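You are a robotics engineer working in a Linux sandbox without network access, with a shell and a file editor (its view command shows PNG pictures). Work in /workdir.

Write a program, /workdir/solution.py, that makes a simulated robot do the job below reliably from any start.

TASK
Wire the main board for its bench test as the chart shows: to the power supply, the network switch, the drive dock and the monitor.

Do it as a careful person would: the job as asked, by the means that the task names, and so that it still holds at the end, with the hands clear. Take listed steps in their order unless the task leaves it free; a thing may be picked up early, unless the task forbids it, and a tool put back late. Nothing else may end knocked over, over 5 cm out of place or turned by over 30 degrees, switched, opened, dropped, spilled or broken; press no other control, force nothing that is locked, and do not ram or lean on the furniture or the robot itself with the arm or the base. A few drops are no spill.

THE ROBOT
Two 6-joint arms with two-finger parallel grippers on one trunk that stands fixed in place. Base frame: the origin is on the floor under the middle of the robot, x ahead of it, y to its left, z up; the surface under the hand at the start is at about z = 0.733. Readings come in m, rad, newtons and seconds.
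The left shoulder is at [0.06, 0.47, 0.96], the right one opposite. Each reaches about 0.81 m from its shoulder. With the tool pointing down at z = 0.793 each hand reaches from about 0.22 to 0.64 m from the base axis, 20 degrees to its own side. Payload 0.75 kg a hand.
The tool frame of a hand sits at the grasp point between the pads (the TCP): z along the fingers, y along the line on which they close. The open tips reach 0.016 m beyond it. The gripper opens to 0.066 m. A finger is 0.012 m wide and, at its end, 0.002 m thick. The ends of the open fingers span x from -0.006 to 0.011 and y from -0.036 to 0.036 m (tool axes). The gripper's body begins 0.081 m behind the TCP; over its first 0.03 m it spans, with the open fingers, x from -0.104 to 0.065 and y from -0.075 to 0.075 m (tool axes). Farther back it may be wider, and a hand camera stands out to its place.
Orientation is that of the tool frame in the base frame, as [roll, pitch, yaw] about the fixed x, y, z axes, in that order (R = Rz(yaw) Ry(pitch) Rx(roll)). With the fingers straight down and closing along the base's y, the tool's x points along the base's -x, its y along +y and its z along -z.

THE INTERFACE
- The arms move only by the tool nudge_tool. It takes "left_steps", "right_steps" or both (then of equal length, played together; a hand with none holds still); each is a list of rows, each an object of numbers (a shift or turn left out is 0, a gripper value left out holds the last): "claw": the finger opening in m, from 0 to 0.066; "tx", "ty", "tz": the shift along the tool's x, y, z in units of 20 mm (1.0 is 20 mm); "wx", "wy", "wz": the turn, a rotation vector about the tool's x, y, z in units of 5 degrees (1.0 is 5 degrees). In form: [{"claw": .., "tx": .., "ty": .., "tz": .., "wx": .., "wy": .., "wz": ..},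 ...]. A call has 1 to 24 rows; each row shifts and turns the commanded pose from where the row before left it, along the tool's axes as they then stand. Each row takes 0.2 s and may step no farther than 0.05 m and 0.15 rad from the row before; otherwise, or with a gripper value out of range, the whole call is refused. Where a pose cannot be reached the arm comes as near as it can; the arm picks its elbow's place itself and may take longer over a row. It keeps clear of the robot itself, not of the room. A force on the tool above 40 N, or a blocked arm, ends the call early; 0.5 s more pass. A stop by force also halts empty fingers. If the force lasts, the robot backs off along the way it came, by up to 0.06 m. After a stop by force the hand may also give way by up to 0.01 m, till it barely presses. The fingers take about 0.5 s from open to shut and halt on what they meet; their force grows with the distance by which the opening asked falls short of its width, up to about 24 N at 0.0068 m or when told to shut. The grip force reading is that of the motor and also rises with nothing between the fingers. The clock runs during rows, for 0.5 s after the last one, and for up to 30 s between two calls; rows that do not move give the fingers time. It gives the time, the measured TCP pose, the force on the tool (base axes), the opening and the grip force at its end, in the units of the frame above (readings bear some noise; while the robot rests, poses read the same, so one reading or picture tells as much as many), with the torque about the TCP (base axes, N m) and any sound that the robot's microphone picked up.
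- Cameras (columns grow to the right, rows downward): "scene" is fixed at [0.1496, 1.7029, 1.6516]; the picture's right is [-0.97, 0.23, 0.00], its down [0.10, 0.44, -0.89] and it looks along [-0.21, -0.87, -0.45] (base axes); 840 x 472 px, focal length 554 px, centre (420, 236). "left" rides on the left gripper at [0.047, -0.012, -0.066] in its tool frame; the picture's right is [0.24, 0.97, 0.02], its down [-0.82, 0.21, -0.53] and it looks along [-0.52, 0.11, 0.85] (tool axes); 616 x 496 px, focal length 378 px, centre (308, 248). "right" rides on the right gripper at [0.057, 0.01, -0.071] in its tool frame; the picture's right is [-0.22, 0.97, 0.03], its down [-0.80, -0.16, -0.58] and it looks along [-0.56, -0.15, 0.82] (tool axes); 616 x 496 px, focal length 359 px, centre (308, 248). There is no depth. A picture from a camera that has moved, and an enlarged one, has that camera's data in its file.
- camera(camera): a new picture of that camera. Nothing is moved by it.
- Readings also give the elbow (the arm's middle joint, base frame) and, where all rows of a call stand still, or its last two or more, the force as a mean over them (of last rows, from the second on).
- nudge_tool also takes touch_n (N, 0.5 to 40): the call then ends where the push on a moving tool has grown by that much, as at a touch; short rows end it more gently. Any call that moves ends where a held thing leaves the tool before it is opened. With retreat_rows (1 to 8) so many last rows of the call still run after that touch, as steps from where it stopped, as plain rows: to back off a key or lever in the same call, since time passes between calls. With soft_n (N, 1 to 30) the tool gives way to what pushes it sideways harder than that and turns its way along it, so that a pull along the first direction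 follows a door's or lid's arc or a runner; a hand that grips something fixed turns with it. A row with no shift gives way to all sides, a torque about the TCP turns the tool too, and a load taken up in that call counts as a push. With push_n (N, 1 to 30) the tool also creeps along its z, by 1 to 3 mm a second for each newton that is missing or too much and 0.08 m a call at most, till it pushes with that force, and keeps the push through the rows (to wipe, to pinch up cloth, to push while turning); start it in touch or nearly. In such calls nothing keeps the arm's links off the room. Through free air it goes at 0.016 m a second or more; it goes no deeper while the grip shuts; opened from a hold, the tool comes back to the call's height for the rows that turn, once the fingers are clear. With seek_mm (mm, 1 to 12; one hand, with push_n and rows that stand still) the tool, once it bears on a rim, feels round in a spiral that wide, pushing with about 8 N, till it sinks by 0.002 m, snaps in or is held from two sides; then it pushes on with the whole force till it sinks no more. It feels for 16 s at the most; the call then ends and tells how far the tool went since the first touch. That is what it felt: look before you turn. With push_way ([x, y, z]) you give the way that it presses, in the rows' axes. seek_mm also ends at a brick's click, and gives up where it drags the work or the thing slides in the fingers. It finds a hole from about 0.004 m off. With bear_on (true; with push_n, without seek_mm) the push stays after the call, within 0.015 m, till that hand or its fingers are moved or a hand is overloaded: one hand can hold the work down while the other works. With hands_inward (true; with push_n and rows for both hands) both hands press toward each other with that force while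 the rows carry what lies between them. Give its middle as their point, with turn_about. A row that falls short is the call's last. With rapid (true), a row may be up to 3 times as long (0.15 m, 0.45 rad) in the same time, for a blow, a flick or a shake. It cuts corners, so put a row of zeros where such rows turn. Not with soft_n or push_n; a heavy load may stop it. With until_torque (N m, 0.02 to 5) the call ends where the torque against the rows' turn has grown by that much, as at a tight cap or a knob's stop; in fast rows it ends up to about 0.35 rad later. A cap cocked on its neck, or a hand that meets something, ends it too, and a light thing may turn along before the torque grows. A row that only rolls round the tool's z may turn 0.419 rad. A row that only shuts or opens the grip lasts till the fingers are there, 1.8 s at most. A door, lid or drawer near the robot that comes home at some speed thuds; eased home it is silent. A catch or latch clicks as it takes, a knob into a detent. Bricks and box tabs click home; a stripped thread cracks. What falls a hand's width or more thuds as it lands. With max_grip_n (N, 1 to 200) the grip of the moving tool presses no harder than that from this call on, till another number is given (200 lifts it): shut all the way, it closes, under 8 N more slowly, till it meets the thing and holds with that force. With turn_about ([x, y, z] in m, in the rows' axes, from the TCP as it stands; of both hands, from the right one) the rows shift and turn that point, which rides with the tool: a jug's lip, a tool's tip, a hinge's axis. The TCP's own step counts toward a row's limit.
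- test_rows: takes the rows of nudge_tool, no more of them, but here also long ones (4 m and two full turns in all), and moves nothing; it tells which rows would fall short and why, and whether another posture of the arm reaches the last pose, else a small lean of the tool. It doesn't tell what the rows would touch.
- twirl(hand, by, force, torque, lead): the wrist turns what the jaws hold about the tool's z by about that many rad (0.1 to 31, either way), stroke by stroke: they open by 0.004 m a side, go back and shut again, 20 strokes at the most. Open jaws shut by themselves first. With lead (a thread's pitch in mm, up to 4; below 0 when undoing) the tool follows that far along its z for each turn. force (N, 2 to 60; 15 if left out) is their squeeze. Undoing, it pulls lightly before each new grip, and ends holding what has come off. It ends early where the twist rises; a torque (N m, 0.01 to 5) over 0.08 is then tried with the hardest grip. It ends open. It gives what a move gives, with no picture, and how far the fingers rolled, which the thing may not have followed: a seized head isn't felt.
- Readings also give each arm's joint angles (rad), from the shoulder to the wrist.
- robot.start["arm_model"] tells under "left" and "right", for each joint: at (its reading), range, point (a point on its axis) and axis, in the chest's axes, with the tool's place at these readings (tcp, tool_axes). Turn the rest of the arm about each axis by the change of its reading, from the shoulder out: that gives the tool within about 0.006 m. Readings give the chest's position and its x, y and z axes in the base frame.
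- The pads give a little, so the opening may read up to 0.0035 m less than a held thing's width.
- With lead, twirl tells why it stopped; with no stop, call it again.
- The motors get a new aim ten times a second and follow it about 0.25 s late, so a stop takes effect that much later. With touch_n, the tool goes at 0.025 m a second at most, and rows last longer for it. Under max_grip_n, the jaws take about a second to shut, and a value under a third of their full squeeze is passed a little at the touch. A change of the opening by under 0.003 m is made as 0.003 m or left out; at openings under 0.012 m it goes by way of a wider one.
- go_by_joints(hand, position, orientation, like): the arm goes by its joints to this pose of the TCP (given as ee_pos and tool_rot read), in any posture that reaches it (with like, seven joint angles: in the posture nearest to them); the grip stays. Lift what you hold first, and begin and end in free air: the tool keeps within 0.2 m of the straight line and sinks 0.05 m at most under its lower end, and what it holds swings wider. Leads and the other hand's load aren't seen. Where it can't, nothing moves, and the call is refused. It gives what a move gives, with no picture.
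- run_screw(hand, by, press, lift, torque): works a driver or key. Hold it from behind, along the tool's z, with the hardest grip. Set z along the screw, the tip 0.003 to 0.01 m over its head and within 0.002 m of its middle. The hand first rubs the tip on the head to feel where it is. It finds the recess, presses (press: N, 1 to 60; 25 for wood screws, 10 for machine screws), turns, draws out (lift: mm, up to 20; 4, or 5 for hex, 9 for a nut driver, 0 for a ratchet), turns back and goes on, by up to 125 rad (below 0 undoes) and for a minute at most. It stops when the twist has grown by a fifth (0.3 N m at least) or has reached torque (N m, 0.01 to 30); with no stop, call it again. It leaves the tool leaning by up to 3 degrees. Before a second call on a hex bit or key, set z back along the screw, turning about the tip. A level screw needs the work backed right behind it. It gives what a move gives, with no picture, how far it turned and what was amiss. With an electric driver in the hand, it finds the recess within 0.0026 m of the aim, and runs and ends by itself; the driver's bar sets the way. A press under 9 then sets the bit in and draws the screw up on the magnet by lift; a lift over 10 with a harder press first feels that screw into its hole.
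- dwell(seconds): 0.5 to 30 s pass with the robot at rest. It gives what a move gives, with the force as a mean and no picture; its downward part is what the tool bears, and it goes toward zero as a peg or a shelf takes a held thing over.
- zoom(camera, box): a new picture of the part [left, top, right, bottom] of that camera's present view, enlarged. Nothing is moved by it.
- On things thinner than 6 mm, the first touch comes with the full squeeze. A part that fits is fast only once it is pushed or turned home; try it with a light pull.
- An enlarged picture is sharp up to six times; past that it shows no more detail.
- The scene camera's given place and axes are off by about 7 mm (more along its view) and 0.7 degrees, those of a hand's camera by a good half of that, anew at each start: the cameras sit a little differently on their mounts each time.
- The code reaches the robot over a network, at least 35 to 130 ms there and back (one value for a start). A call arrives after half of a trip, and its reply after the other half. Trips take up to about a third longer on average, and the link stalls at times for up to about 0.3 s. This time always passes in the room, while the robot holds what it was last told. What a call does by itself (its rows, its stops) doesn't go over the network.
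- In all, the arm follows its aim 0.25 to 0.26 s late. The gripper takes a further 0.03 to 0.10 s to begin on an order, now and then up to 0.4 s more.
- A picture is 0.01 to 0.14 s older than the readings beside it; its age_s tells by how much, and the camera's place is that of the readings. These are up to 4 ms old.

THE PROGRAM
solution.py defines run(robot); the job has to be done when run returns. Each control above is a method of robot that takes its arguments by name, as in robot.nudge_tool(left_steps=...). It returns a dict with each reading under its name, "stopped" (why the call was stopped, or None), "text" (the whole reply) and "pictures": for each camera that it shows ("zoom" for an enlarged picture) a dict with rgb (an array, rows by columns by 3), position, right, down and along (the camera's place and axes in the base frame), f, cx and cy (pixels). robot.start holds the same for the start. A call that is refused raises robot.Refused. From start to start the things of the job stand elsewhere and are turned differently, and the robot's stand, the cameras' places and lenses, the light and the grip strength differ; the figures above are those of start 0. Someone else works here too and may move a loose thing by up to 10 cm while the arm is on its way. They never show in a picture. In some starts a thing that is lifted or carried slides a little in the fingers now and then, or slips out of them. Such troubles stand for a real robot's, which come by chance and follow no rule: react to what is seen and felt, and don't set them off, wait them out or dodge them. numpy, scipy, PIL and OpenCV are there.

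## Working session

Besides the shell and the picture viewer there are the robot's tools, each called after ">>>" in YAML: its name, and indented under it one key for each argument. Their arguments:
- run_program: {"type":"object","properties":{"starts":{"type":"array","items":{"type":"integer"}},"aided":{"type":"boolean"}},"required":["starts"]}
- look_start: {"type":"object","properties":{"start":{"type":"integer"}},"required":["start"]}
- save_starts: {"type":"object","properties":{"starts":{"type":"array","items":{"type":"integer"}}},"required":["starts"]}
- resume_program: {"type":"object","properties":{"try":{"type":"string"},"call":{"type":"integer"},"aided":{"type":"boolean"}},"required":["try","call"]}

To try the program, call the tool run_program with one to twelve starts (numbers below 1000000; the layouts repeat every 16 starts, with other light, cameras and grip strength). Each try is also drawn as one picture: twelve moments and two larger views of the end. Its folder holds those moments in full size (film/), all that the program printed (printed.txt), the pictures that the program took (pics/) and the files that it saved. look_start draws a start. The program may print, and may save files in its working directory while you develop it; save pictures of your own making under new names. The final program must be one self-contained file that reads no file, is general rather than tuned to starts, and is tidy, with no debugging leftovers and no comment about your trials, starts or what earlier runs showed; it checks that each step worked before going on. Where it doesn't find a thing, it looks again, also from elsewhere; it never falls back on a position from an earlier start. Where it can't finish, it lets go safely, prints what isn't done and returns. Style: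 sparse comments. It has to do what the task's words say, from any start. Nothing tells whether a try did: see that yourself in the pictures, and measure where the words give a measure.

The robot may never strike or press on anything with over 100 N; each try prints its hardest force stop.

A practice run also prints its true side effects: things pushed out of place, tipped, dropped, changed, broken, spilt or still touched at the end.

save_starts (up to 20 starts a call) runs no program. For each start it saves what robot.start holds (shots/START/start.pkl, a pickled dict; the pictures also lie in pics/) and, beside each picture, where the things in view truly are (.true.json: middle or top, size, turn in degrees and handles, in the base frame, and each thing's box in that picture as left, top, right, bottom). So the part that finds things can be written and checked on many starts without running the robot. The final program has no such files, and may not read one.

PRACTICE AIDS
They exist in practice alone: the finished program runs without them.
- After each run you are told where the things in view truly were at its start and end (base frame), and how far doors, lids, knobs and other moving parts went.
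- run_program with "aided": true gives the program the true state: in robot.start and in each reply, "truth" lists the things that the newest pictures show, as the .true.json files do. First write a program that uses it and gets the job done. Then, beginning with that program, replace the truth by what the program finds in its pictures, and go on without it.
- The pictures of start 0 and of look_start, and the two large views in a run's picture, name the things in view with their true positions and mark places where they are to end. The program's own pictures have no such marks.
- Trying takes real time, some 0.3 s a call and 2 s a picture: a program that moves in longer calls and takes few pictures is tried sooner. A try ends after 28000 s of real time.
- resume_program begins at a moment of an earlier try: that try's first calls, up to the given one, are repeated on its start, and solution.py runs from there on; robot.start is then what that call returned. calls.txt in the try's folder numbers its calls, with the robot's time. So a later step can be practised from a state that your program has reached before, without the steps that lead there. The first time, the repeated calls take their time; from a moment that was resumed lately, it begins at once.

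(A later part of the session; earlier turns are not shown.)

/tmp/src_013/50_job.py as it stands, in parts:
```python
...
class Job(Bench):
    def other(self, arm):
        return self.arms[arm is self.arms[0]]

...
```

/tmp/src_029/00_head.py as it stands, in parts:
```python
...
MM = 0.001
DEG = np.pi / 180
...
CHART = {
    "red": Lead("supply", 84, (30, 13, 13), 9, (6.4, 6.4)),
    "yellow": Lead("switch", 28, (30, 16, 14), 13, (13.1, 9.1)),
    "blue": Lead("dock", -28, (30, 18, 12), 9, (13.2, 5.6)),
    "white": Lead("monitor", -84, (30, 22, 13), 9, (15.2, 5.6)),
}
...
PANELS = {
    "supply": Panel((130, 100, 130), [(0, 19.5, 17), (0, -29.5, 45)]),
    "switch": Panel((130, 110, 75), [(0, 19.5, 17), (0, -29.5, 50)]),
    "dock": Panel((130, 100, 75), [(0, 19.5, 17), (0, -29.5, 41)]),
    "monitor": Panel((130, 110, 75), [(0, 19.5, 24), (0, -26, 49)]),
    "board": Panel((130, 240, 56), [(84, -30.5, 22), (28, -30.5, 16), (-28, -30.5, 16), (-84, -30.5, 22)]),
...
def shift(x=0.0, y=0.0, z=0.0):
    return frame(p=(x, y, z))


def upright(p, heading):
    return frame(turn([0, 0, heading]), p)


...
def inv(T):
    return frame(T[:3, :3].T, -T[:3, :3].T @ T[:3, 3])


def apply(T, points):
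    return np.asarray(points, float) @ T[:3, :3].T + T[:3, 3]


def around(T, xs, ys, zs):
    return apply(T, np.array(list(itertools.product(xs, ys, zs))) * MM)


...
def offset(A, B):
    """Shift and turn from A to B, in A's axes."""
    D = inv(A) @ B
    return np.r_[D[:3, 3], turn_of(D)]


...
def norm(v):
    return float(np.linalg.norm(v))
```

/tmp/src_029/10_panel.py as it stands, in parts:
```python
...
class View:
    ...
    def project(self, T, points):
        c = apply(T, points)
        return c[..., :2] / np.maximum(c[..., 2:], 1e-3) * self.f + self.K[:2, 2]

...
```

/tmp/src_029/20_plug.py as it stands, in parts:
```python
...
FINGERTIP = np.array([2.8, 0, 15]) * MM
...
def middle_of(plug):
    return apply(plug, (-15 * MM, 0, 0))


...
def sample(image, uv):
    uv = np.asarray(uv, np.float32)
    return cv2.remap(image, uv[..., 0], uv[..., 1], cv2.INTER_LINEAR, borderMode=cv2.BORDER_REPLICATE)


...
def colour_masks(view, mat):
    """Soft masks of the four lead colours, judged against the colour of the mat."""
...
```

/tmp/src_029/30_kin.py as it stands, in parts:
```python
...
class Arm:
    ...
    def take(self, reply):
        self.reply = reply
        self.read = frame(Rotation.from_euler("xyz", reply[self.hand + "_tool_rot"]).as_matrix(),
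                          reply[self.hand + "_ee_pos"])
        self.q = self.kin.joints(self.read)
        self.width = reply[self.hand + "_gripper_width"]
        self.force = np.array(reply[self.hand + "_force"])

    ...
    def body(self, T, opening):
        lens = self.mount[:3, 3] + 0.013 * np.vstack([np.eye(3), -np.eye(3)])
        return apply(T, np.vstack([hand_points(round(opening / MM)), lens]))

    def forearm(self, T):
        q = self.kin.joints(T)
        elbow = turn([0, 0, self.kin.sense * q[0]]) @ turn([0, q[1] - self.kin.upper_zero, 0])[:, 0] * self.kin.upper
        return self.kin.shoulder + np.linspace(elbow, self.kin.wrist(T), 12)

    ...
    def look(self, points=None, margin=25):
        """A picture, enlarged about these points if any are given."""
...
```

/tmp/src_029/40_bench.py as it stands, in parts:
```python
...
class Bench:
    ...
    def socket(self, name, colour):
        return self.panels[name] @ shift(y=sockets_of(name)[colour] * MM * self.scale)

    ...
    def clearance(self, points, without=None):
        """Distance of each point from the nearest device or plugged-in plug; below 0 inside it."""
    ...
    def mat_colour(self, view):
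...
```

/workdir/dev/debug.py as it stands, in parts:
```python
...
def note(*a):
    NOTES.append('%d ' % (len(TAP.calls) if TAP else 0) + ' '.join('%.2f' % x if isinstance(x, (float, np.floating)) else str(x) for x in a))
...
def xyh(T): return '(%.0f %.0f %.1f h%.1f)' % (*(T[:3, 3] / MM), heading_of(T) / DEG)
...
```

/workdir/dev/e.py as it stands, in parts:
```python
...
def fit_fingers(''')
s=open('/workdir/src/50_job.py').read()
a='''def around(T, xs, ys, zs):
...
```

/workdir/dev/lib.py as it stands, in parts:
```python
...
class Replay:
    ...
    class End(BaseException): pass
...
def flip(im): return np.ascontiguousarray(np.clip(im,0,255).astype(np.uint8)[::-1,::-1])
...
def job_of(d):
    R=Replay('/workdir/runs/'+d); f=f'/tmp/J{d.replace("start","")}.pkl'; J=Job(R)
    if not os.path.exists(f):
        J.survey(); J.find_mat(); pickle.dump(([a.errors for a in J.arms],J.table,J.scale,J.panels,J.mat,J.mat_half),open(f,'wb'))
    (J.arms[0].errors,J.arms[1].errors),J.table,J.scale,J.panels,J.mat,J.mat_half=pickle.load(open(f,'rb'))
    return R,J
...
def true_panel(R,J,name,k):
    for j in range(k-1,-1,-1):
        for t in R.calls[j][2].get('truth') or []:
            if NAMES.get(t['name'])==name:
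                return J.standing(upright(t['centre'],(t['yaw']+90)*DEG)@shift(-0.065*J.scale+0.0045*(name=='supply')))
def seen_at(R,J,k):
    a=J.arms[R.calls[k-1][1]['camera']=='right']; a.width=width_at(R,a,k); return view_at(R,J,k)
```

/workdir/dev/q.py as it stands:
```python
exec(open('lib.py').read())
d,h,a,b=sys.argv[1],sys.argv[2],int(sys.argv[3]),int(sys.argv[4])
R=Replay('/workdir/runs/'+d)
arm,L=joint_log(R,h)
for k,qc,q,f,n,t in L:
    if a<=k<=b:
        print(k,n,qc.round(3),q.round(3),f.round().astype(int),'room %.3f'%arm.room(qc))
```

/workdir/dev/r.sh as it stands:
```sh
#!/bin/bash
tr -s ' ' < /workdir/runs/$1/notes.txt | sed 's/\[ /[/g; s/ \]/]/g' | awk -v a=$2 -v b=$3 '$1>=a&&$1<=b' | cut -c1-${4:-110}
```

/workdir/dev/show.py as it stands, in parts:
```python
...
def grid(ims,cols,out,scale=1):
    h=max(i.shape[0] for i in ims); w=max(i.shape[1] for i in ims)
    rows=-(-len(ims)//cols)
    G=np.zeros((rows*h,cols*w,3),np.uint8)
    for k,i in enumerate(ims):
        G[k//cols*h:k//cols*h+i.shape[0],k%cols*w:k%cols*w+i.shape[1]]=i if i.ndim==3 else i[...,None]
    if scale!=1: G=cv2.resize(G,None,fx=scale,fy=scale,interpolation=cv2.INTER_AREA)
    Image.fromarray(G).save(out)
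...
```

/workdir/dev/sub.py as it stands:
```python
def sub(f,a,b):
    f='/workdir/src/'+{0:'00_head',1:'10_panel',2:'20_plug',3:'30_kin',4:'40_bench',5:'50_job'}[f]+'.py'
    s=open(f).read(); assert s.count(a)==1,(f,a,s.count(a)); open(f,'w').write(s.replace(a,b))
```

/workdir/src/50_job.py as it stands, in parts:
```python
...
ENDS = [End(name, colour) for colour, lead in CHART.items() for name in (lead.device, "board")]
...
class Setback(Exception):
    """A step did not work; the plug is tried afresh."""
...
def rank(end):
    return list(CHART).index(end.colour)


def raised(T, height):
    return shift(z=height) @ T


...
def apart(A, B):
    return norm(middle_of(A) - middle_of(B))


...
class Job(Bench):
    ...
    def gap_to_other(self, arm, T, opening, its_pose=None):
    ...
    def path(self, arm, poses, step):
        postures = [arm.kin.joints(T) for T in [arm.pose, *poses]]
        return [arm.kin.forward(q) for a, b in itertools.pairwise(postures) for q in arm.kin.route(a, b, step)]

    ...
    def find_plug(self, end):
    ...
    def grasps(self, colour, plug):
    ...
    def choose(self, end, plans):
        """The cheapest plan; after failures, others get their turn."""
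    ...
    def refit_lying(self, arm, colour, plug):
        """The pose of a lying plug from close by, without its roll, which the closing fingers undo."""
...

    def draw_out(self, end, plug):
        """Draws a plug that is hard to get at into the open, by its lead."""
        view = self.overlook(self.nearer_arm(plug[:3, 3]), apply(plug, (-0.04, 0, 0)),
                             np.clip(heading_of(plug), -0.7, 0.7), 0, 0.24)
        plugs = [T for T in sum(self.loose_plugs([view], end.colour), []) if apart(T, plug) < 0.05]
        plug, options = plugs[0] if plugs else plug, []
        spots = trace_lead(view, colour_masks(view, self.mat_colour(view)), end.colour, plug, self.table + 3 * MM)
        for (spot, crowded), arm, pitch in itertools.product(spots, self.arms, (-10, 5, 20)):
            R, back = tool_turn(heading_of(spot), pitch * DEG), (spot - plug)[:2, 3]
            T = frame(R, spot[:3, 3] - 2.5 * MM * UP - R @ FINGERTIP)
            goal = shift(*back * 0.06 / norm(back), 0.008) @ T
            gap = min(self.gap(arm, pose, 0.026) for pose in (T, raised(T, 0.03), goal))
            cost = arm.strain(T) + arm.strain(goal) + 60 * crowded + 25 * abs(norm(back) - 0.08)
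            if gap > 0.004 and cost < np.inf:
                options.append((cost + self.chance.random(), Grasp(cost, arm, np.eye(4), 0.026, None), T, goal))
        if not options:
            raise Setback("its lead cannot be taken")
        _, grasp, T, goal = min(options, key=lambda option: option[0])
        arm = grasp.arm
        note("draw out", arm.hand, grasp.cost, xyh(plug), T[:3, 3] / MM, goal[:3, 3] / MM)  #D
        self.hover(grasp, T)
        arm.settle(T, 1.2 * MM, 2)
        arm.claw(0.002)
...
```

View /workdir/v/a.png

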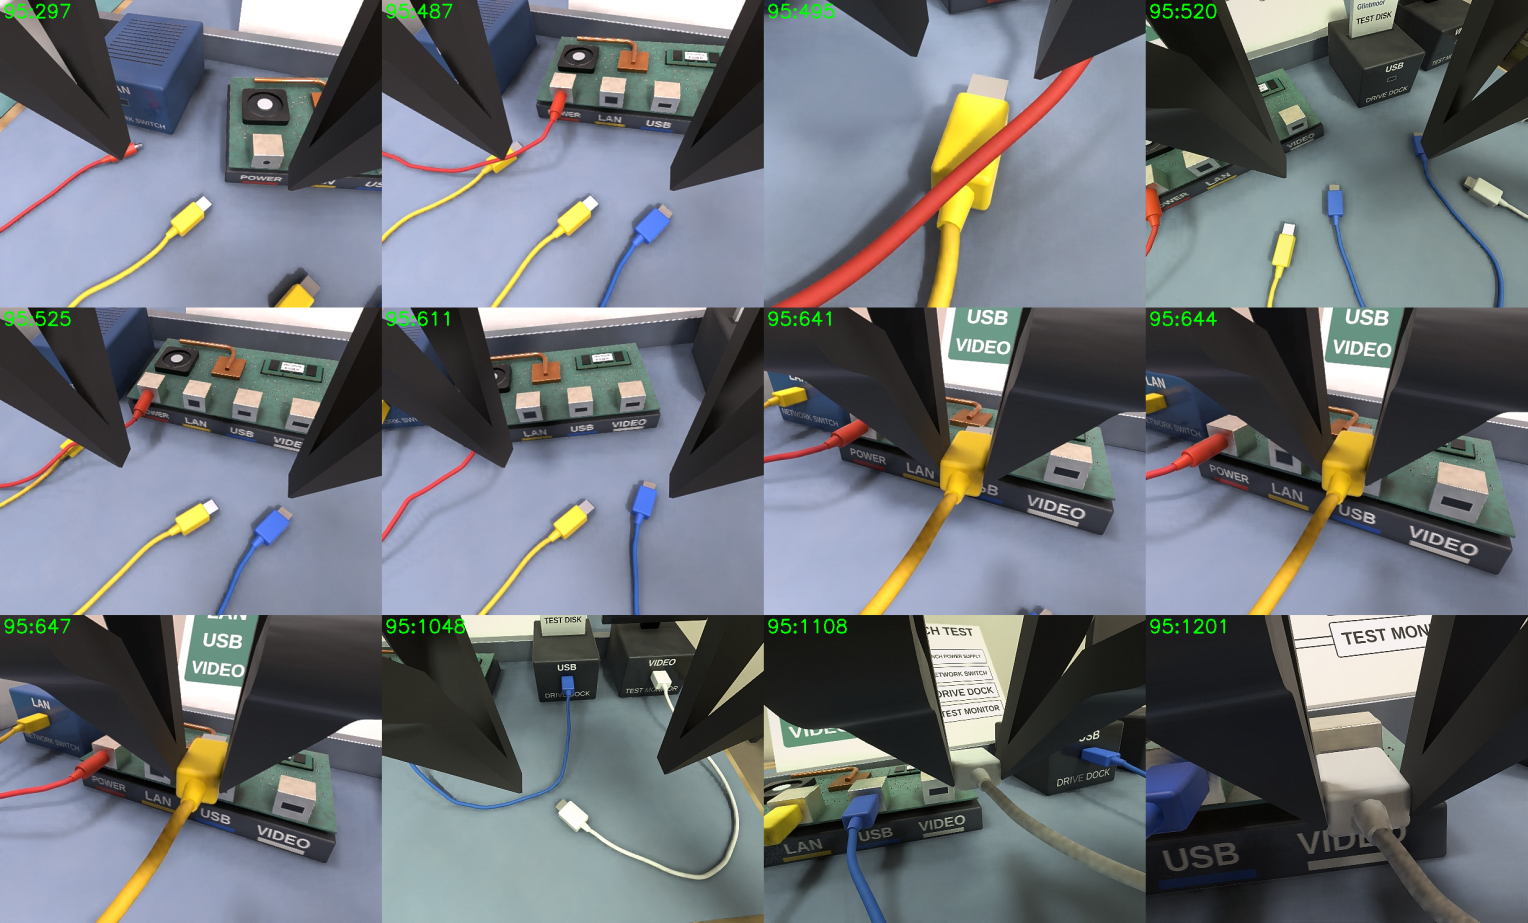

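```bash
cd /workdir && dev/r.sh 030_start95 1100 1216 120 | cut -c1-120 | awk 'NR<=22 || NR%2==0'; dev/r.sh 030_start95 375 440 125 | awk 'NR%2==0'
```

```text
1107 lookout [-40.8 -14.7 33.8] 16
1108 in hand 0.72 [1. -0.6 -0.3 -0.6 0.2 -0.6]
1108 panel 19 [-1.1 0.7 -0.1 0.1 -0. 0.3]
1110 hold 2.65 [16.42 -27.04 13.97] [0.53 0.96 1.15 1.05 0.71 -1.61]
1127 pressing 18.58 1.70 [-2.6 1.6 -1.2 -0.3 -0.3 0.2] [0.6 0.5 27.4]
1129 in hand 0.76 [-0. -0.1 0.1 0.5 -0.3 -0.2]
1129 line 0.76 10 [-27.4 -0.7 -0.8 0.8 0.4 -0.7]
1131 in hand 0.67 [-4.4 1.3 1. -0.1 1.2 -1.]
1131 line 0.67 8 [-16. -0.2 -0.2 0.1 1.7 -1.2]
1133 line 0.53 7 [-5.9 0.4 -1.4 -0.2 0.2 -0.2]
1135 line 0.46 10 [-4. 0.7 -0.7 0.2 -0. -0.]
1137 f 1 [-9 -10 5] 0.48 11 [-12.6 0.9 -0.6 0.1 -0.1] dev [30.3 37.8 -22.9] slip 0.98 side 0.00
1139 f 1 [-8 -9 4] 0.56 10 [-12.5 0.9 -0.6 0.1 -0.] dev [30.3 37.8 -23.] slip 0.82 side 0.00
1141 f 1 [-9 -11 4] 0.60 10 [-12.2 1.3 -0.6 0.1 -0.3] dev [30.4 38.1 -23.] slip 0.82 side 0.00
1143 f 1 [-10 -13 5] 0.52 11 [-11.9 1.7 -0.6 0.2 -0.3] dev [30.4 38.2 -22.9] slip 0.73 side 0.00
1145 f 1 [-10 -10 6] 0.46 11 [-11.9 2. -1. 0.4 -0.4] dev [30.3 38. -22.8] slip 0.86 side 0.00
1147 f 1 [-9 -8 5] 0.48 10 [-11.9 2. -1.1 0.4 -0.3] dev [30.5 38.1 -22.9] slip 0.93 side 0.00
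1149 f 1 [-9 -6 4] 0.48 10 [-11.8 2. -1.1 0.4 -0.3] dev [30.5 38. -22.9] slip 0.93 side 0.00
1151 f 1 [-8 -7 4] 0.48 10 [-11.8 2. -1.1 0.4 -0.3] dev [30.5 38. -23.] slip 0.93 side 0.00
1153 f 1 [-8 -6 5] 0.48 10 [-11.9 2. -1.1 0.4 -0.3] dev [30.5 38. -22.9] slip 0.93 side 0.00
1155 f 1 [-7 -6 4] 0.48 10 [-11.8 2. -1.1 0.4 -0.3] dev [30.5 38. -22.9] slip 0.93 side 0.00
1157 f 1 [-9 -7 5] 0.48 10 [-11.8 2. -1.1 0.4 -0.3] dev [30.5 38. -22.9] slip 0.93 side 0.00
1160 line 0.65 7 [-10.7 -1. 0.7 -0.4 -3.2 -1.1]
1164 line 0.59 8 [-4.2 -0.3 -0.8 0.3 0.1 -0.2]
1168 f 1 [-12 -13 5] 0.69 8 [-11.6 1.5 -0.4 0.2 -0.2] dev [30.3 38. -22.8] slip 0.60 side 0.00
1172 f 1 [-6 -4 4] 0.66 8 [-11.6 1.7 -0.7 0.2 -0.4] dev [30.3 38. -22.8] slip 0.69 side 0.00
1176 f 1 [-4 0 5] 0.66 8 [-11.6 1.7 -0.8 0.1 -0.3] dev [30.4 38. -22.8] slip 0.69 side 0.00
1180 f 1 [-11 -13 3] 0.68 8 [-11.5 1.6 -0.7 0.2 -0.2] dev [30.4 37.8 -22.8] slip 0.60 side 0.00
1184 f 1 [-8 -6 4] 0.64 8 [-11.5 1.8 -1. 0.2 -0.4] dev [30.5 37.9 -22.8] slip 0.73 side 0.00
1189 in hand 0.71 [-2.4 0.2 2. -0.5 -1.2 -2.1]
1191 line 0.67 7 [-5.1 1.5 0.8 0.3 0.2 -0.4]
1195 line 0.61 7 [-5. 1.4 0.5 0.1 -0.2 0.]
1199 line 0.68 7 [-5.1 1.4 0.5 0.2 0.1 -0.]
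1203 line 0.67 7 [-5.1 1.3 0.2 -0.3 0. 0.6]
1207 line 0.63 7 [-5.1 1.4 0.2 0.1 -0. 0.1]
1211 line 0.61 7 [-4.9 1.4 0.2 -0. 0. 0.]
1215 line 0.65 7 [-4.9 1.4 0.2 -0. 0.1 0.1]
377 f 4 [-5 -1 0] 1.00 7 [-6.3 -0.1 -0.6 0.2 0.] dev [1.2 -1.1 0.2] slip -0.12 side -0.00
381 f 7 [-11 13 -1] 0.97 7 [-5.8 -0. -0.6 0.2 -0.1] dev [1.5 -0.8 0.2] slip -0.15 side -0.00
385 f 10 [-11 6 -1] 0.97 7 [-4.7 0.1 -1.3 -0. -0.4] dev [1.3 -0.8 0.2] slip -0.28 side 0.00
388 brace [2.82 1.43 4.26] [-4.1 -4.1 25.1]
392 f 8 [0 -13 -6] 0.94 8 [-4. -0. 0.9 -0.8 3.] dev [17.4 4.7 -6.6] slip -0.48 side -0.02
395 f 9 [-16 13 5] 0.94 8 [-3.5 -0.4 0.8 0.1 1.4] dev [19.3 4.8 -7.8] slip -0.58 side -0.01
399 f 9 [-4 -10 -6] 0.94 8 [-2.5 0.2 -0.2 -0.5 1.] dev [23.1 5.4 -9.8] slip -1.17 side -0.00
402 f 9 [-16 11 2] 0.91 8 [-2. -0.1 1.1 0.1 1.8] dev [26.6 6.2 -11.6] slip -1.43 side -0.00
405 f 9 [-16 8 2] 0.94 8 [-1.6 -0.2 1. -0.1 1.7] dev [30. 6.4 -13.1] slip -1.75 side -0.00
408 f 9 [-15 9 1] 0.94 8 [-1.1 -0.2 0.6 0.1 2.] dev [34. 6.5 -15.2] slip -2.23 side -0.00
411 f 9 [-21 13 4] 0.94 8 [-0.9 -0.3 0.3 0. 1.5] dev [35.7 6.6 -15.9] slip -2.40 side -0.00
415 f 11 [-25 16 5] 0.91 9 [3. -0.2 -0.2 0.4 0.2] dev [35.7 6.4 -15.9] slip -2.74 side -0.00
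419 f 13 [-6 -7 -1] 0.94 9 [3.3 0.1 -1.3 0. -0.3] dev [35.6 6.3 -15.9] slip -3.21 side -0.00
423 f 16 [-11 -5 -3] 0.94 9 [3.4 0.1 -1.2 -0. -0.1] dev [35.5 6.3 -15.9] slip -3.27 side -0.00
427 f 20 [-27 13 2] 0.91 9 [3.7 -0. -1.1 -0.1 0.] dev [35.7 6.5 -15.9] slip -3.44 side -0.00
431 f 23 [-21 7 2] 0.88 9 [6.2 -0. -1.3 -0.3 -0.2] dev [35.9 6.4 -15.9] slip -5.55 side -0.00
435 f 24 [-16 2 0] 0.94 9 [10.6 0.1 -0.7 -0.3 0.2] dev [35.9 6.3 -15.9] slip -9.77 side -0.00
```

```bash
cd /workdir/dev && python3 q.py 030_start95 right 1095 1216 | awk 'NR<=10 || NR%4==0' | cut -c1-170; python3 - <<'E'
from lib import *
R=Replay('/workdir/runs/030_start95')
for k in (1132,1146,1198,1200):
    print(k,R.calls[k-1][0],[l for l in R.calls[k-1][2]['text'].split('\n') if not l.startswith(('left_','right_','chest','time'))])
E
```

```text
1095 3 [ 0.82  0.62  1.46 -0.12  0.76  0.48] [ 0.82  0.62  1.47 -0.12  0.76  0.48] [-6 -7  1] room 0.599
1096 2 [ 0.84  0.63  1.43 -0.18  0.78  0.57] [ 0.83  0.64  1.44 -0.17  0.77  0.56] [-6 -7  1] room 0.584
1097 2 [ 0.85  0.65  1.41 -0.24  0.79  0.66] [ 0.85  0.66  1.42 -0.23  0.79  0.65] [-6 -7  1] room 0.568
1098 3 [ 0.87  0.66  1.38 -0.3   0.8   0.74] [ 0.87  0.67  1.39 -0.29  0.8   0.74] [-5 -7  1] room 0.553
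1099 2 [ 0.89  0.68  1.36 -0.36  0.81  0.83] [ 0.89  0.69  1.37 -0.35  0.81  0.83] [-6 -7  1] room 0.536
1100 2 [ 0.9   0.7   1.34 -0.41  0.82  0.92] [ 0.9   0.7   1.36 -0.42  0.82  0.92] [-5 -8  1] room 0.520
1101 2 [ 0.92  0.71  1.32 -0.47  0.84  1.01] [ 0.92  0.72  1.34 -0.47  0.83  1.  ] [-6 -8  0] room 0.503
1102 2 [ 0.94  0.73  1.3  -0.53  0.85  1.09] [ 0.93  0.74  1.31 -0.52  0.85  1.08] [-6 -9  1] room 0.485
1103 3 [ 0.95  0.75  1.27 -0.59  0.86  1.18] [ 0.95  0.76  1.29 -0.58  0.86  1.17] [-5 -8  1] room 0.467
1104 2 [ 0.97  0.77  1.25 -0.65  0.87  1.27] [ 0.96  0.78  1.27 -0.64  0.87  1.26] [-5 -8  0] room 0.449
1106 2 [ 0.99  0.81  1.22 -0.77  0.9   1.44] [ 0.99  0.82  1.23 -0.76  0.9   1.44] [-5 -9  2] room 0.410
1128 4 [ 1.01  0.94  1.11 -0.84  0.87  1.55] [ 1.01  0.94  1.12 -0.82  0.88  1.54] [-6 -8  3] room 0.281
1136 1 [ 0.96  0.99  1.01 -0.83  0.87  1.47] [ 0.97  0.99  1.04 -0.83  0.86  1.48] [ -9 -10   5] room 0.224
1144 1 [ 0.96  0.99  1.01 -0.83  0.86  1.46] [ 0.97  1.    1.02 -0.82  0.87  1.47] [-10 -10   6] room 0.223
1152 1 [ 0.96  0.99  1.01 -0.83  0.86  1.46] [ 0.97  1.    1.02 -0.82  0.87  1.47] [-8 -6  5] room 0.223
1159 2 [ 0.99  0.94  1.07 -0.85  0.86  1.51] [ 0.98  0.98  1.07 -0.84  0.86  1.5 ] [ 8 11 -4] room 0.281
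1167 1 [ 0.94  0.99  0.99 -0.72  0.86  1.36] [ 0.95  1.    1.   -0.72  0.88  1.37] [-12 -14   5] room 0.229
1175 1 [ 0.94  0.99  0.99 -0.73  0.87  1.36] [ 0.95  1.    1.   -0.72  0.87  1.38] [-4  0  5] room 0.229
1183 1 [ 0.94  0.99  0.99 -0.73  0.86  1.36] [ 0.95  1.    1.   -0.72  0.87  1.38] [-8 -6  4] room 0.229
1190 3 [ 0.93  0.97  1.02 -0.69  0.82  1.32] [ 0.94  0.98  1.02 -0.69  0.84  1.32] [-12 -14   6] room 0.247
1198 1 [ 0.93  0.97  1.02 -0.7   0.82  1.32] [ 0.94  0.98  1.03 -0.69  0.83  1.32] [-8 -7  4] room 0.247
1206 1 [ 0.92  0.97  1.02 -0.7   0.82  1.32] [ 0.94  0.98  1.04 -0.7   0.82  1.32] [-8 -8  4] room 0.246
1214 1 [ 0.92  0.97  1.02 -0.7   0.83  1.32] [ 0.94  0.98  1.03 -0.69  0.83  1.32] [-12 -12   6] room 0.244
1132 nudge_tool ["right joints allow a turn about the tool's z of: [1.571, -4.538]"]
1146 nudge_tool ["right joints allow a turn about the tool's z of: [1.571, -4.538]"]
1198 nudge_tool ["right joints allow a turn about the tool's z of: [1.745, -4.363]"]
1200 nudge_tool ["right joints allow a turn about the tool's z of: [1.745, -4.363]"]
```

```bash
cd /workdir/dev && grep -E " hold " ../runs/030_start95/notes.txt | tail -2; python3 - <<'E'
from lib import *
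R,J=job_of('030_start95')
for k in (1146,1198,1300):
    while R.calls[k-1][0]!='nudge_tool': k+=1
    for n in PANELS: J.panels[n]=true_panel(R,J,n,k)
    J.plugged=set(ENDS)-{End('board','white')}
    for a in J.arms: a.take(R.calls[k-1][2])
    a=J.arms[1]; b=a.body(a.pose,a.width); c=J.clearance(b,'board'); f=a.forearm(a.pose); cf=J.clearance(f)
    print(k,R.calls[k-1][2]['time'],'other',J.gap_to_other(a,a.pose,a.width),'dev',c.min(),apply(inv(a.pose),b[c.argmin()]),'fore',cf.min(),f[cf.argmin()], 'tip',apply(inv(J.socket('board','white'))@a.pose,FINGERTIP))
    print({n:xyh(T) for n,T in J.panels.items() if n in('board','dock','monitor')})
E
ls ../runs/030_start95/film | xargs
```

```text
1110 hold 2.65 [ 16.42 -27.04  13.97] [ 0.53  0.96  1.15  1.05  0.71 -1.61]
1260 hold 2.65 [ 16.42 -27.04  13.97] [ 0.53  0.96  1.15  1.05  0.71 -1.61]
1146 1121.0 other 0.025696924327280032 dev 0.1234674920379261 [-0.01 -0.03 -0.02] fore 0.2001526232839364 [ 0.37 -0.01  0.94] tip [-0.03  0.01 -0.  ]
{'dock': '(580 -182 783.1 h6.0)', 'monitor': '(596 -321 783.1 h6.0)', 'board': '(540 66 783.1 h0.0)'}
1198 1149.9 other 0.02803354682262285 dev 0.11770193138787241 [-0.02 -0.03 -0.03] fore 0.20272272120524817 [ 0.38 -0.02  0.95] tip [-0.03  0.01 -0.  ]
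{'dock': '(580 -182 783.1 h6.0)', 'monitor': '(596 -321 783.1 h6.0)', 'board': '(540 66 783.1 h0.0)'}
1300 1250.0 other 0.026274034159370217 dev 0.12254534032430407 [-0.01 -0.03 -0.02] fore 0.19930826188451897 [ 0.37 -0.01  0.94] tip [-0.03  0.01 -0.  ]
{'dock': '(580 -182 783.1 h6.0)', 'monitor': '(596 -321 783.1 h6.0)', 'board': '(540 66 783.1 h0.0)'}
00_0s.png 01_43s.png 02_105s.png 03_147s.png 04_229s.png 05_314s.png 06_479s.png 07_659s.png 08_813s.png 09_954s.png 10_1173s.png 11_1335s.png
```

```bash
cd /workdir/dev && python3 - <<'E'
from lib import *
import re
rows=[]
for d in sorted(glob.glob('/workdir/runs/02[789]_*')+glob.glob('/workdir/runs/030_*')):
    R=Replay(d); J=Job(R); cur=None
    for l in list(open(d+'/notes.txt'))+['0 ===== x x']:
        w=l.split()
        if len(w)<2 or not w[0].isdigit(): continue
        if w[1]=='=====':
            if cur and cur.get('hold') and cur['lines']:
                k=cur['lines'][min(2,len(cur['lines'])-1)]-1
                for a in J.arms: a.take(R.calls[k-1][2])
                a=J.arms[cur['hand']=='right']
                rows.append((J.gap_to_other(a,a.pose,a.width)/MM,len(cur['lines']),cur['name']+cur['hand'][0],d[-11:]))
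            cur={'name':w[2][0]+w[3][0],'lines':[]}
        elif cur is not None:
            if w[1]=='plan': cur['hand']=w[2]
            if w[1]=='pressing': cur['hold']=1
            if w[1]=='line': cur['lines'].append(int(w[0]))
rows.sort()
for lo,hi in ((0,20),(20,25),(25,30),(30,40),(40,60),(60,300)):
    r=[x for x in rows if lo<=x[0]<hi]; print(lo,hi,len(r),'mean lines %.1f'%np.mean([x[1] for x in r] or [0]),[(x[1],x[2]) for x in r if x[1]>5], Counter(x[2] for x in r).most_common(5))
E
```

```text
0 20 8 mean lines 5.0 [(14, 'bwr')] [('brl', 2), ('byr', 2), ('bwr', 2), ('byl', 2)]
20 25 14 mean lines 5.0 [(7, 'bwr'), (21, 'bwr')] [('byl', 4), ('bwr', 4), ('bbr', 3), ('brl', 2), ('bbl', 1)]
25 30 21 mean lines 3.7 [(6, 'bwr'), (7, 'bbr')] [('bwr', 6), ('bbr', 6), ('brl', 5), ('byl', 4)]
30 40 55 mean lines 4.1 [(6, 'bbr'), (10, 'byl'), (9, 'bbr'), (8, 'bwr'), (15, 'brl'), (7, 'brl')] [('bwr', 17), ('brl', 14), ('bbr', 13), ('byl', 9), ('dbr', 2)]
40 60 53 mean lines 4.1 [(14, 'bwr'), (6, 'brl'), (14, 'bwr'), (6, 'brl'), (7, 'brl'), (7, 'brl'), (6, 'bwr')] [('brl', 18), ('bbr', 13), ('bwr', 12), ('byl', 6), ('byr', 3)]
60 300 14 mean lines 4.0 [(10, 'bwr'), (6, 'bwr')] [('bwr', 8), ('bbr', 3), ('brl', 2), ('byr', 1)]
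```

```bash
cd /workdir/dev && python3 - <<'E'
from sub import sub
sub(5,'''    def hover(self, grasp, plug):''','''    def covered(self, arm, end, plug):
        """Whether a lead that is plugged in passes over a lying plug, so that the fingers would catch it."""
        view = arm.look(around(plug, (-52, 40), (-22, 22), (0,)))
        masks = colour_masks(view, self.mat_colour(view))
        above = around(plug, range(-22, 3, 2), range(-12, 13, 2), (8, 14, 20))
        uv = view.project(inv(view.pose), above)[None]
        note("  covered", *[sample(masks[other.colour], uv).mean() for other in ENDS[::2] if other.colour != end.colour])  #D
        return any(sample(masks[other.colour], uv).mean() > 0.05 for other in self.plugged
                   if abs(rank(other) - rank(end)) == 1)

    def hover(self, grasp, plug):''')
sub(5,'''            goal = shift(*back * 0.06 / norm(back), 0.008) @ T
''','''            goal = shift(*back * np.clip(norm(back) - 0.02, 0.05, 0.1) / norm(back), 0.008) @ T
''')
sub(5,'''    def pick(self, end, planner):
        """Finds and lifts the plug. Returns the arm and, unless it can be plugged in like this, a place for it."""
        plug = self.find_plug(end)
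        self.fumbles[end] += 1
        best = min((grasp.cost for grasp in self.grasps(end.colour, plug)), default=np.inf)
        if best == np.inf or self.fumbles[end] % 3 == int(best > 9):
            self.draw_out(end, plug)
            plug = self.find_plug(end)
        for limit in (10, 10, 25):
            grasp, place = self.choose(end, planner(end, plug))
            self.hover(grasp, plug)
            before, plug = plug, self.refit_lying(grasp.arm, end.colour, plug)
            if apart(before, plug) < 0.012 and norm(offset(before, plug)[3:]) < limit * DEG:
                break
        else:
            raise Setback("the plug does not lie as it seemed to")
        arm = grasp.arm
''','''    def aim_at(self, end, plug, planner):
        """Brings a hand over the plug. Returns the grasp, the place that goes with it and the plug's exact pose."""
        for limit in (10, 10, 25):
            grasp, place = self.choose(end, planner(end, plug))
            self.hover(grasp, plug)
            before, plug = plug, self.refit_lying(grasp.arm, end.colour, plug)
            if apart(before, plug) < 0.012 and norm(offset(before, plug)[3:]) < limit * DEG:
                return grasp, place, plug
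        raise Setback("the plug does not lie as it seemed to")

    def pick(self, end, planner):
        """Finds and lifts the plug. Returns the arm and, unless it can be plugged in like this, a place for it."""
        plug = self.find_plug(end)
        self.fumbles[end] += 1
        best = min((grasp.cost for grasp in self.grasps(end.colour, plug)), default=np.inf)
        if best == np.inf or self.fumbles[end] % 3 == int(best > 9):
            self.draw_out(end, plug)
            plug = self.find_plug(end)
        grasp, place, plug = self.aim_at(end, plug, planner)
        for _ in range(2 * (self.fumbles[end] < 3 and bool(self.plugged))):
            if not self.covered(grasp.arm, end, plug):
                break
            self.draw_out(end, plug)
            grasp, place, plug = self.aim_at(end, self.find_plug(end), planner)
        arm = grasp.arm
''')
sub(5,'''                    self.gap_to_other(arm, raised(T, height), 0, pose) > 0.02 for pose in busy for height in (0, 0.03)):''',
'''                    self.gap_to_other(arm, raised(T, height), 0, pose) > 0.013 + 0.012 * self.tries[end]
                    for pose in busy for height in (0, 0.03)):''')
E
cat > cov.py <<'E'
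from lib import *
rows=[]
for d in sorted(glob.glob('/workdir/runs/030_*')+glob.glob('/workdir/runs/029_*')):
    R,J=job_of(os.path.basename(d)); first=False
    for l in open(d+'/notes.txt'):
        w=l.split()
        if len(w)<2: continue
        if w[1]=='=====': colour=w[-1]; first=True
        if w[1]=='lying' and first:
            first=False; k=int(w[0]); v=seen_at(R,J,k)
            ts=[upright(t['centre'],(t['yaw']+90)*DEG+np.pi*(abs(t['yaw']-90)<80))@shift(0.0105) for t in R.calls[k-1][2].get('truth') or [] if t['name']==colour+' plug']
            if not ts: continue
            plug=min(ts,key=lambda T:norm(v.project(inv(v.pose),middle_of(T))-np.array(v.grey.shape[::-1])/2))
            masks=colour_masks(v,J.mat_colour(v)); uv=v.project(inv(v.pose),around(plug, range(-22, 3, 2), range(-12, 13, 2), (8, 14, 20)))[None]
            r=list(CHART).index(colour)
            val=max((sample(masks[c],uv).mean(),c) for i,c in enumerate(CHART) if abs(i-r)==1)
            rows.append((*val,os.path.basename(d),k,colour,v.rgb,uv))
rows.sort(key=lambda r:-r[0]); print(len(rows),[('%.2f'%r[0],r[1][0]+r[4][0]) for r in rows[:40]])
ims=[]
for r in [r for r in rows if r[1]!='white'][:12]:
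    im=r[5].copy(); cv2.polylines(im,[cv2.convexHull(r[6][0].astype(np.int32))],True,(0,255,0),2); im=cv2.resize(flip(im),(308,248))
    cv2.putText(im,'%.2f %s %s:%d'%(r[0],r[1],r[2][-2:],r[3]),(3,15),0,.5,(255,0,255),2); ims.append(im)
os.remove('/workdir/v/a.png'); grid(ims,6,'/workdir/v/a.png')
E
python3 cov.py
```

```text
200 [('0.21', 'ry'), ('0.16', 'bw'), ('0.14', 'yr'), ('0.13', 'ry'), ('0.13', 'wb'), ('0.12', 'yr'), ('0.12', 'yb'), ('0.10', 'yr'), ('0.06', 'yr'), ('0.06', 'wb'), ('0.06', 'wb'), ('0.05', 'wb'), ('0.05', 'bw'), ('0.05', 'wb'), ('0.05', 'yr'), ('0.04', 'bw'), ('0.04', 'wb'), ('0.04', 'wb'), ('0.04', 'wb'), ('0.03', 'bw'), ('0.03', 'yr'), ('0.03', 'wb'), ('0.03', 'by'), ('0.03', 'wb'), ('0.03', 'wb'), ('0.02', 'wb'), ('0.02', 'yb'), ('0.02', 'wb'), ('0.02', 'wb'), ('0.02', 'wb'), ('0.02', 'ry'), ('0.01', 'wb'), ('0.01', 'wb'), ('0.01', 'by'), ('0.01', 'wb'), ('0.01', 'wb'), ('0.01', 'wb'), ('0.01', 'wb'), ('0.01', 'by'), ('0.01', 'by')]
```

View /workdir/v/a.png

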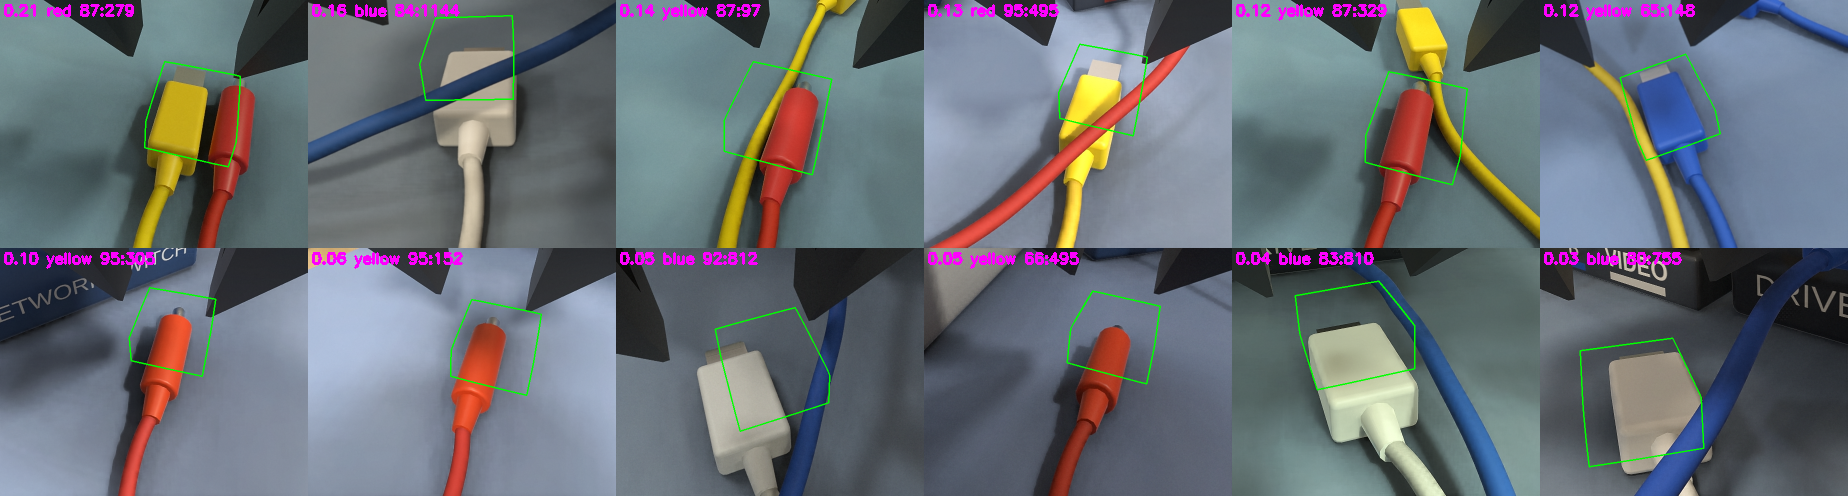

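```bash
cd /workdir/dev && python3 - <<'E'
from sub import sub
s=open('/workdir/src/50_job.py').read()
a=s.index('    def covered('); b=s.index('    def hover(')
sub(5,s[a:b],'''    def covered(self, arm, end, plug):
        """Whether the lead before this one passes over the lying plug, so that the fingers would catch it."""
        view, half = arm.look(around(plug, (-52, 45), (-25, 25), (0,))), CHART[end.colour].body[1] // 2 + 5
        mask = colour_masks(view, self.mat_colour(view))[list(CHART)[rank(end) - 1]]
        above = around(plug, range(-22, 1, 2), range(-half, half + 1, 2), (10, 18, 26))
        note("  covered", sample(mask, view.project(inv(view.pose), above)[None]).mean())  #D
        return sample(mask, view.project(inv(view.pose), above)[None]).mean() > 0.05

''')
sub(5,'''        for _ in range(2 * (self.fumbles[end] < 3 and bool(self.plugged))):
            if not self.covered(grasp.arm, end, plug):
                break
            self.draw_out(end, plug)
''','''        for _ in range(2 * any(rank(other) == rank(end) - 1 for other in self.plugged)):
            if not self.covered(grasp.arm, end, plug):
                break
            with suppress(Setback):
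                self.draw_out(end, plug, most_crowded=0.03)
''')
sub(5,'''    def draw_out(self, end, plug):''','''    def draw_out(self, end, plug, most_crowded=1.0):''')
sub(5,'''            if gap > 0.004 and cost < np.inf:
''','''            if gap > 0.004 and cost < np.inf and crowded < most_crowded:
''')
E
cd .. && dev/build.sh && grep -c "draw out" runs/02[789]_*/notes.txt runs/030_*/notes.txt | grep -v ":0"
```

```text
2117 solution.py
runs/027_start32/notes.txt:2
runs/027_start33/notes.txt:1
runs/027_start34/notes.txt:1
runs/027_start35/notes.txt:1
runs/027_start36/notes.txt:1
runs/027_start41/notes.txt:2
runs/027_start42/notes.txt:1
runs/027_start43/notes.txt:2
runs/027_start44/notes.txt:1
runs/027_start45/notes.txt:1
runs/027_start46/notes.txt:3
runs/027_start47/notes.txt:1
runs/028_start51/notes.txt:6
runs/028_start57/notes.txt:1
runs/029_start67/notes.txt:1
```

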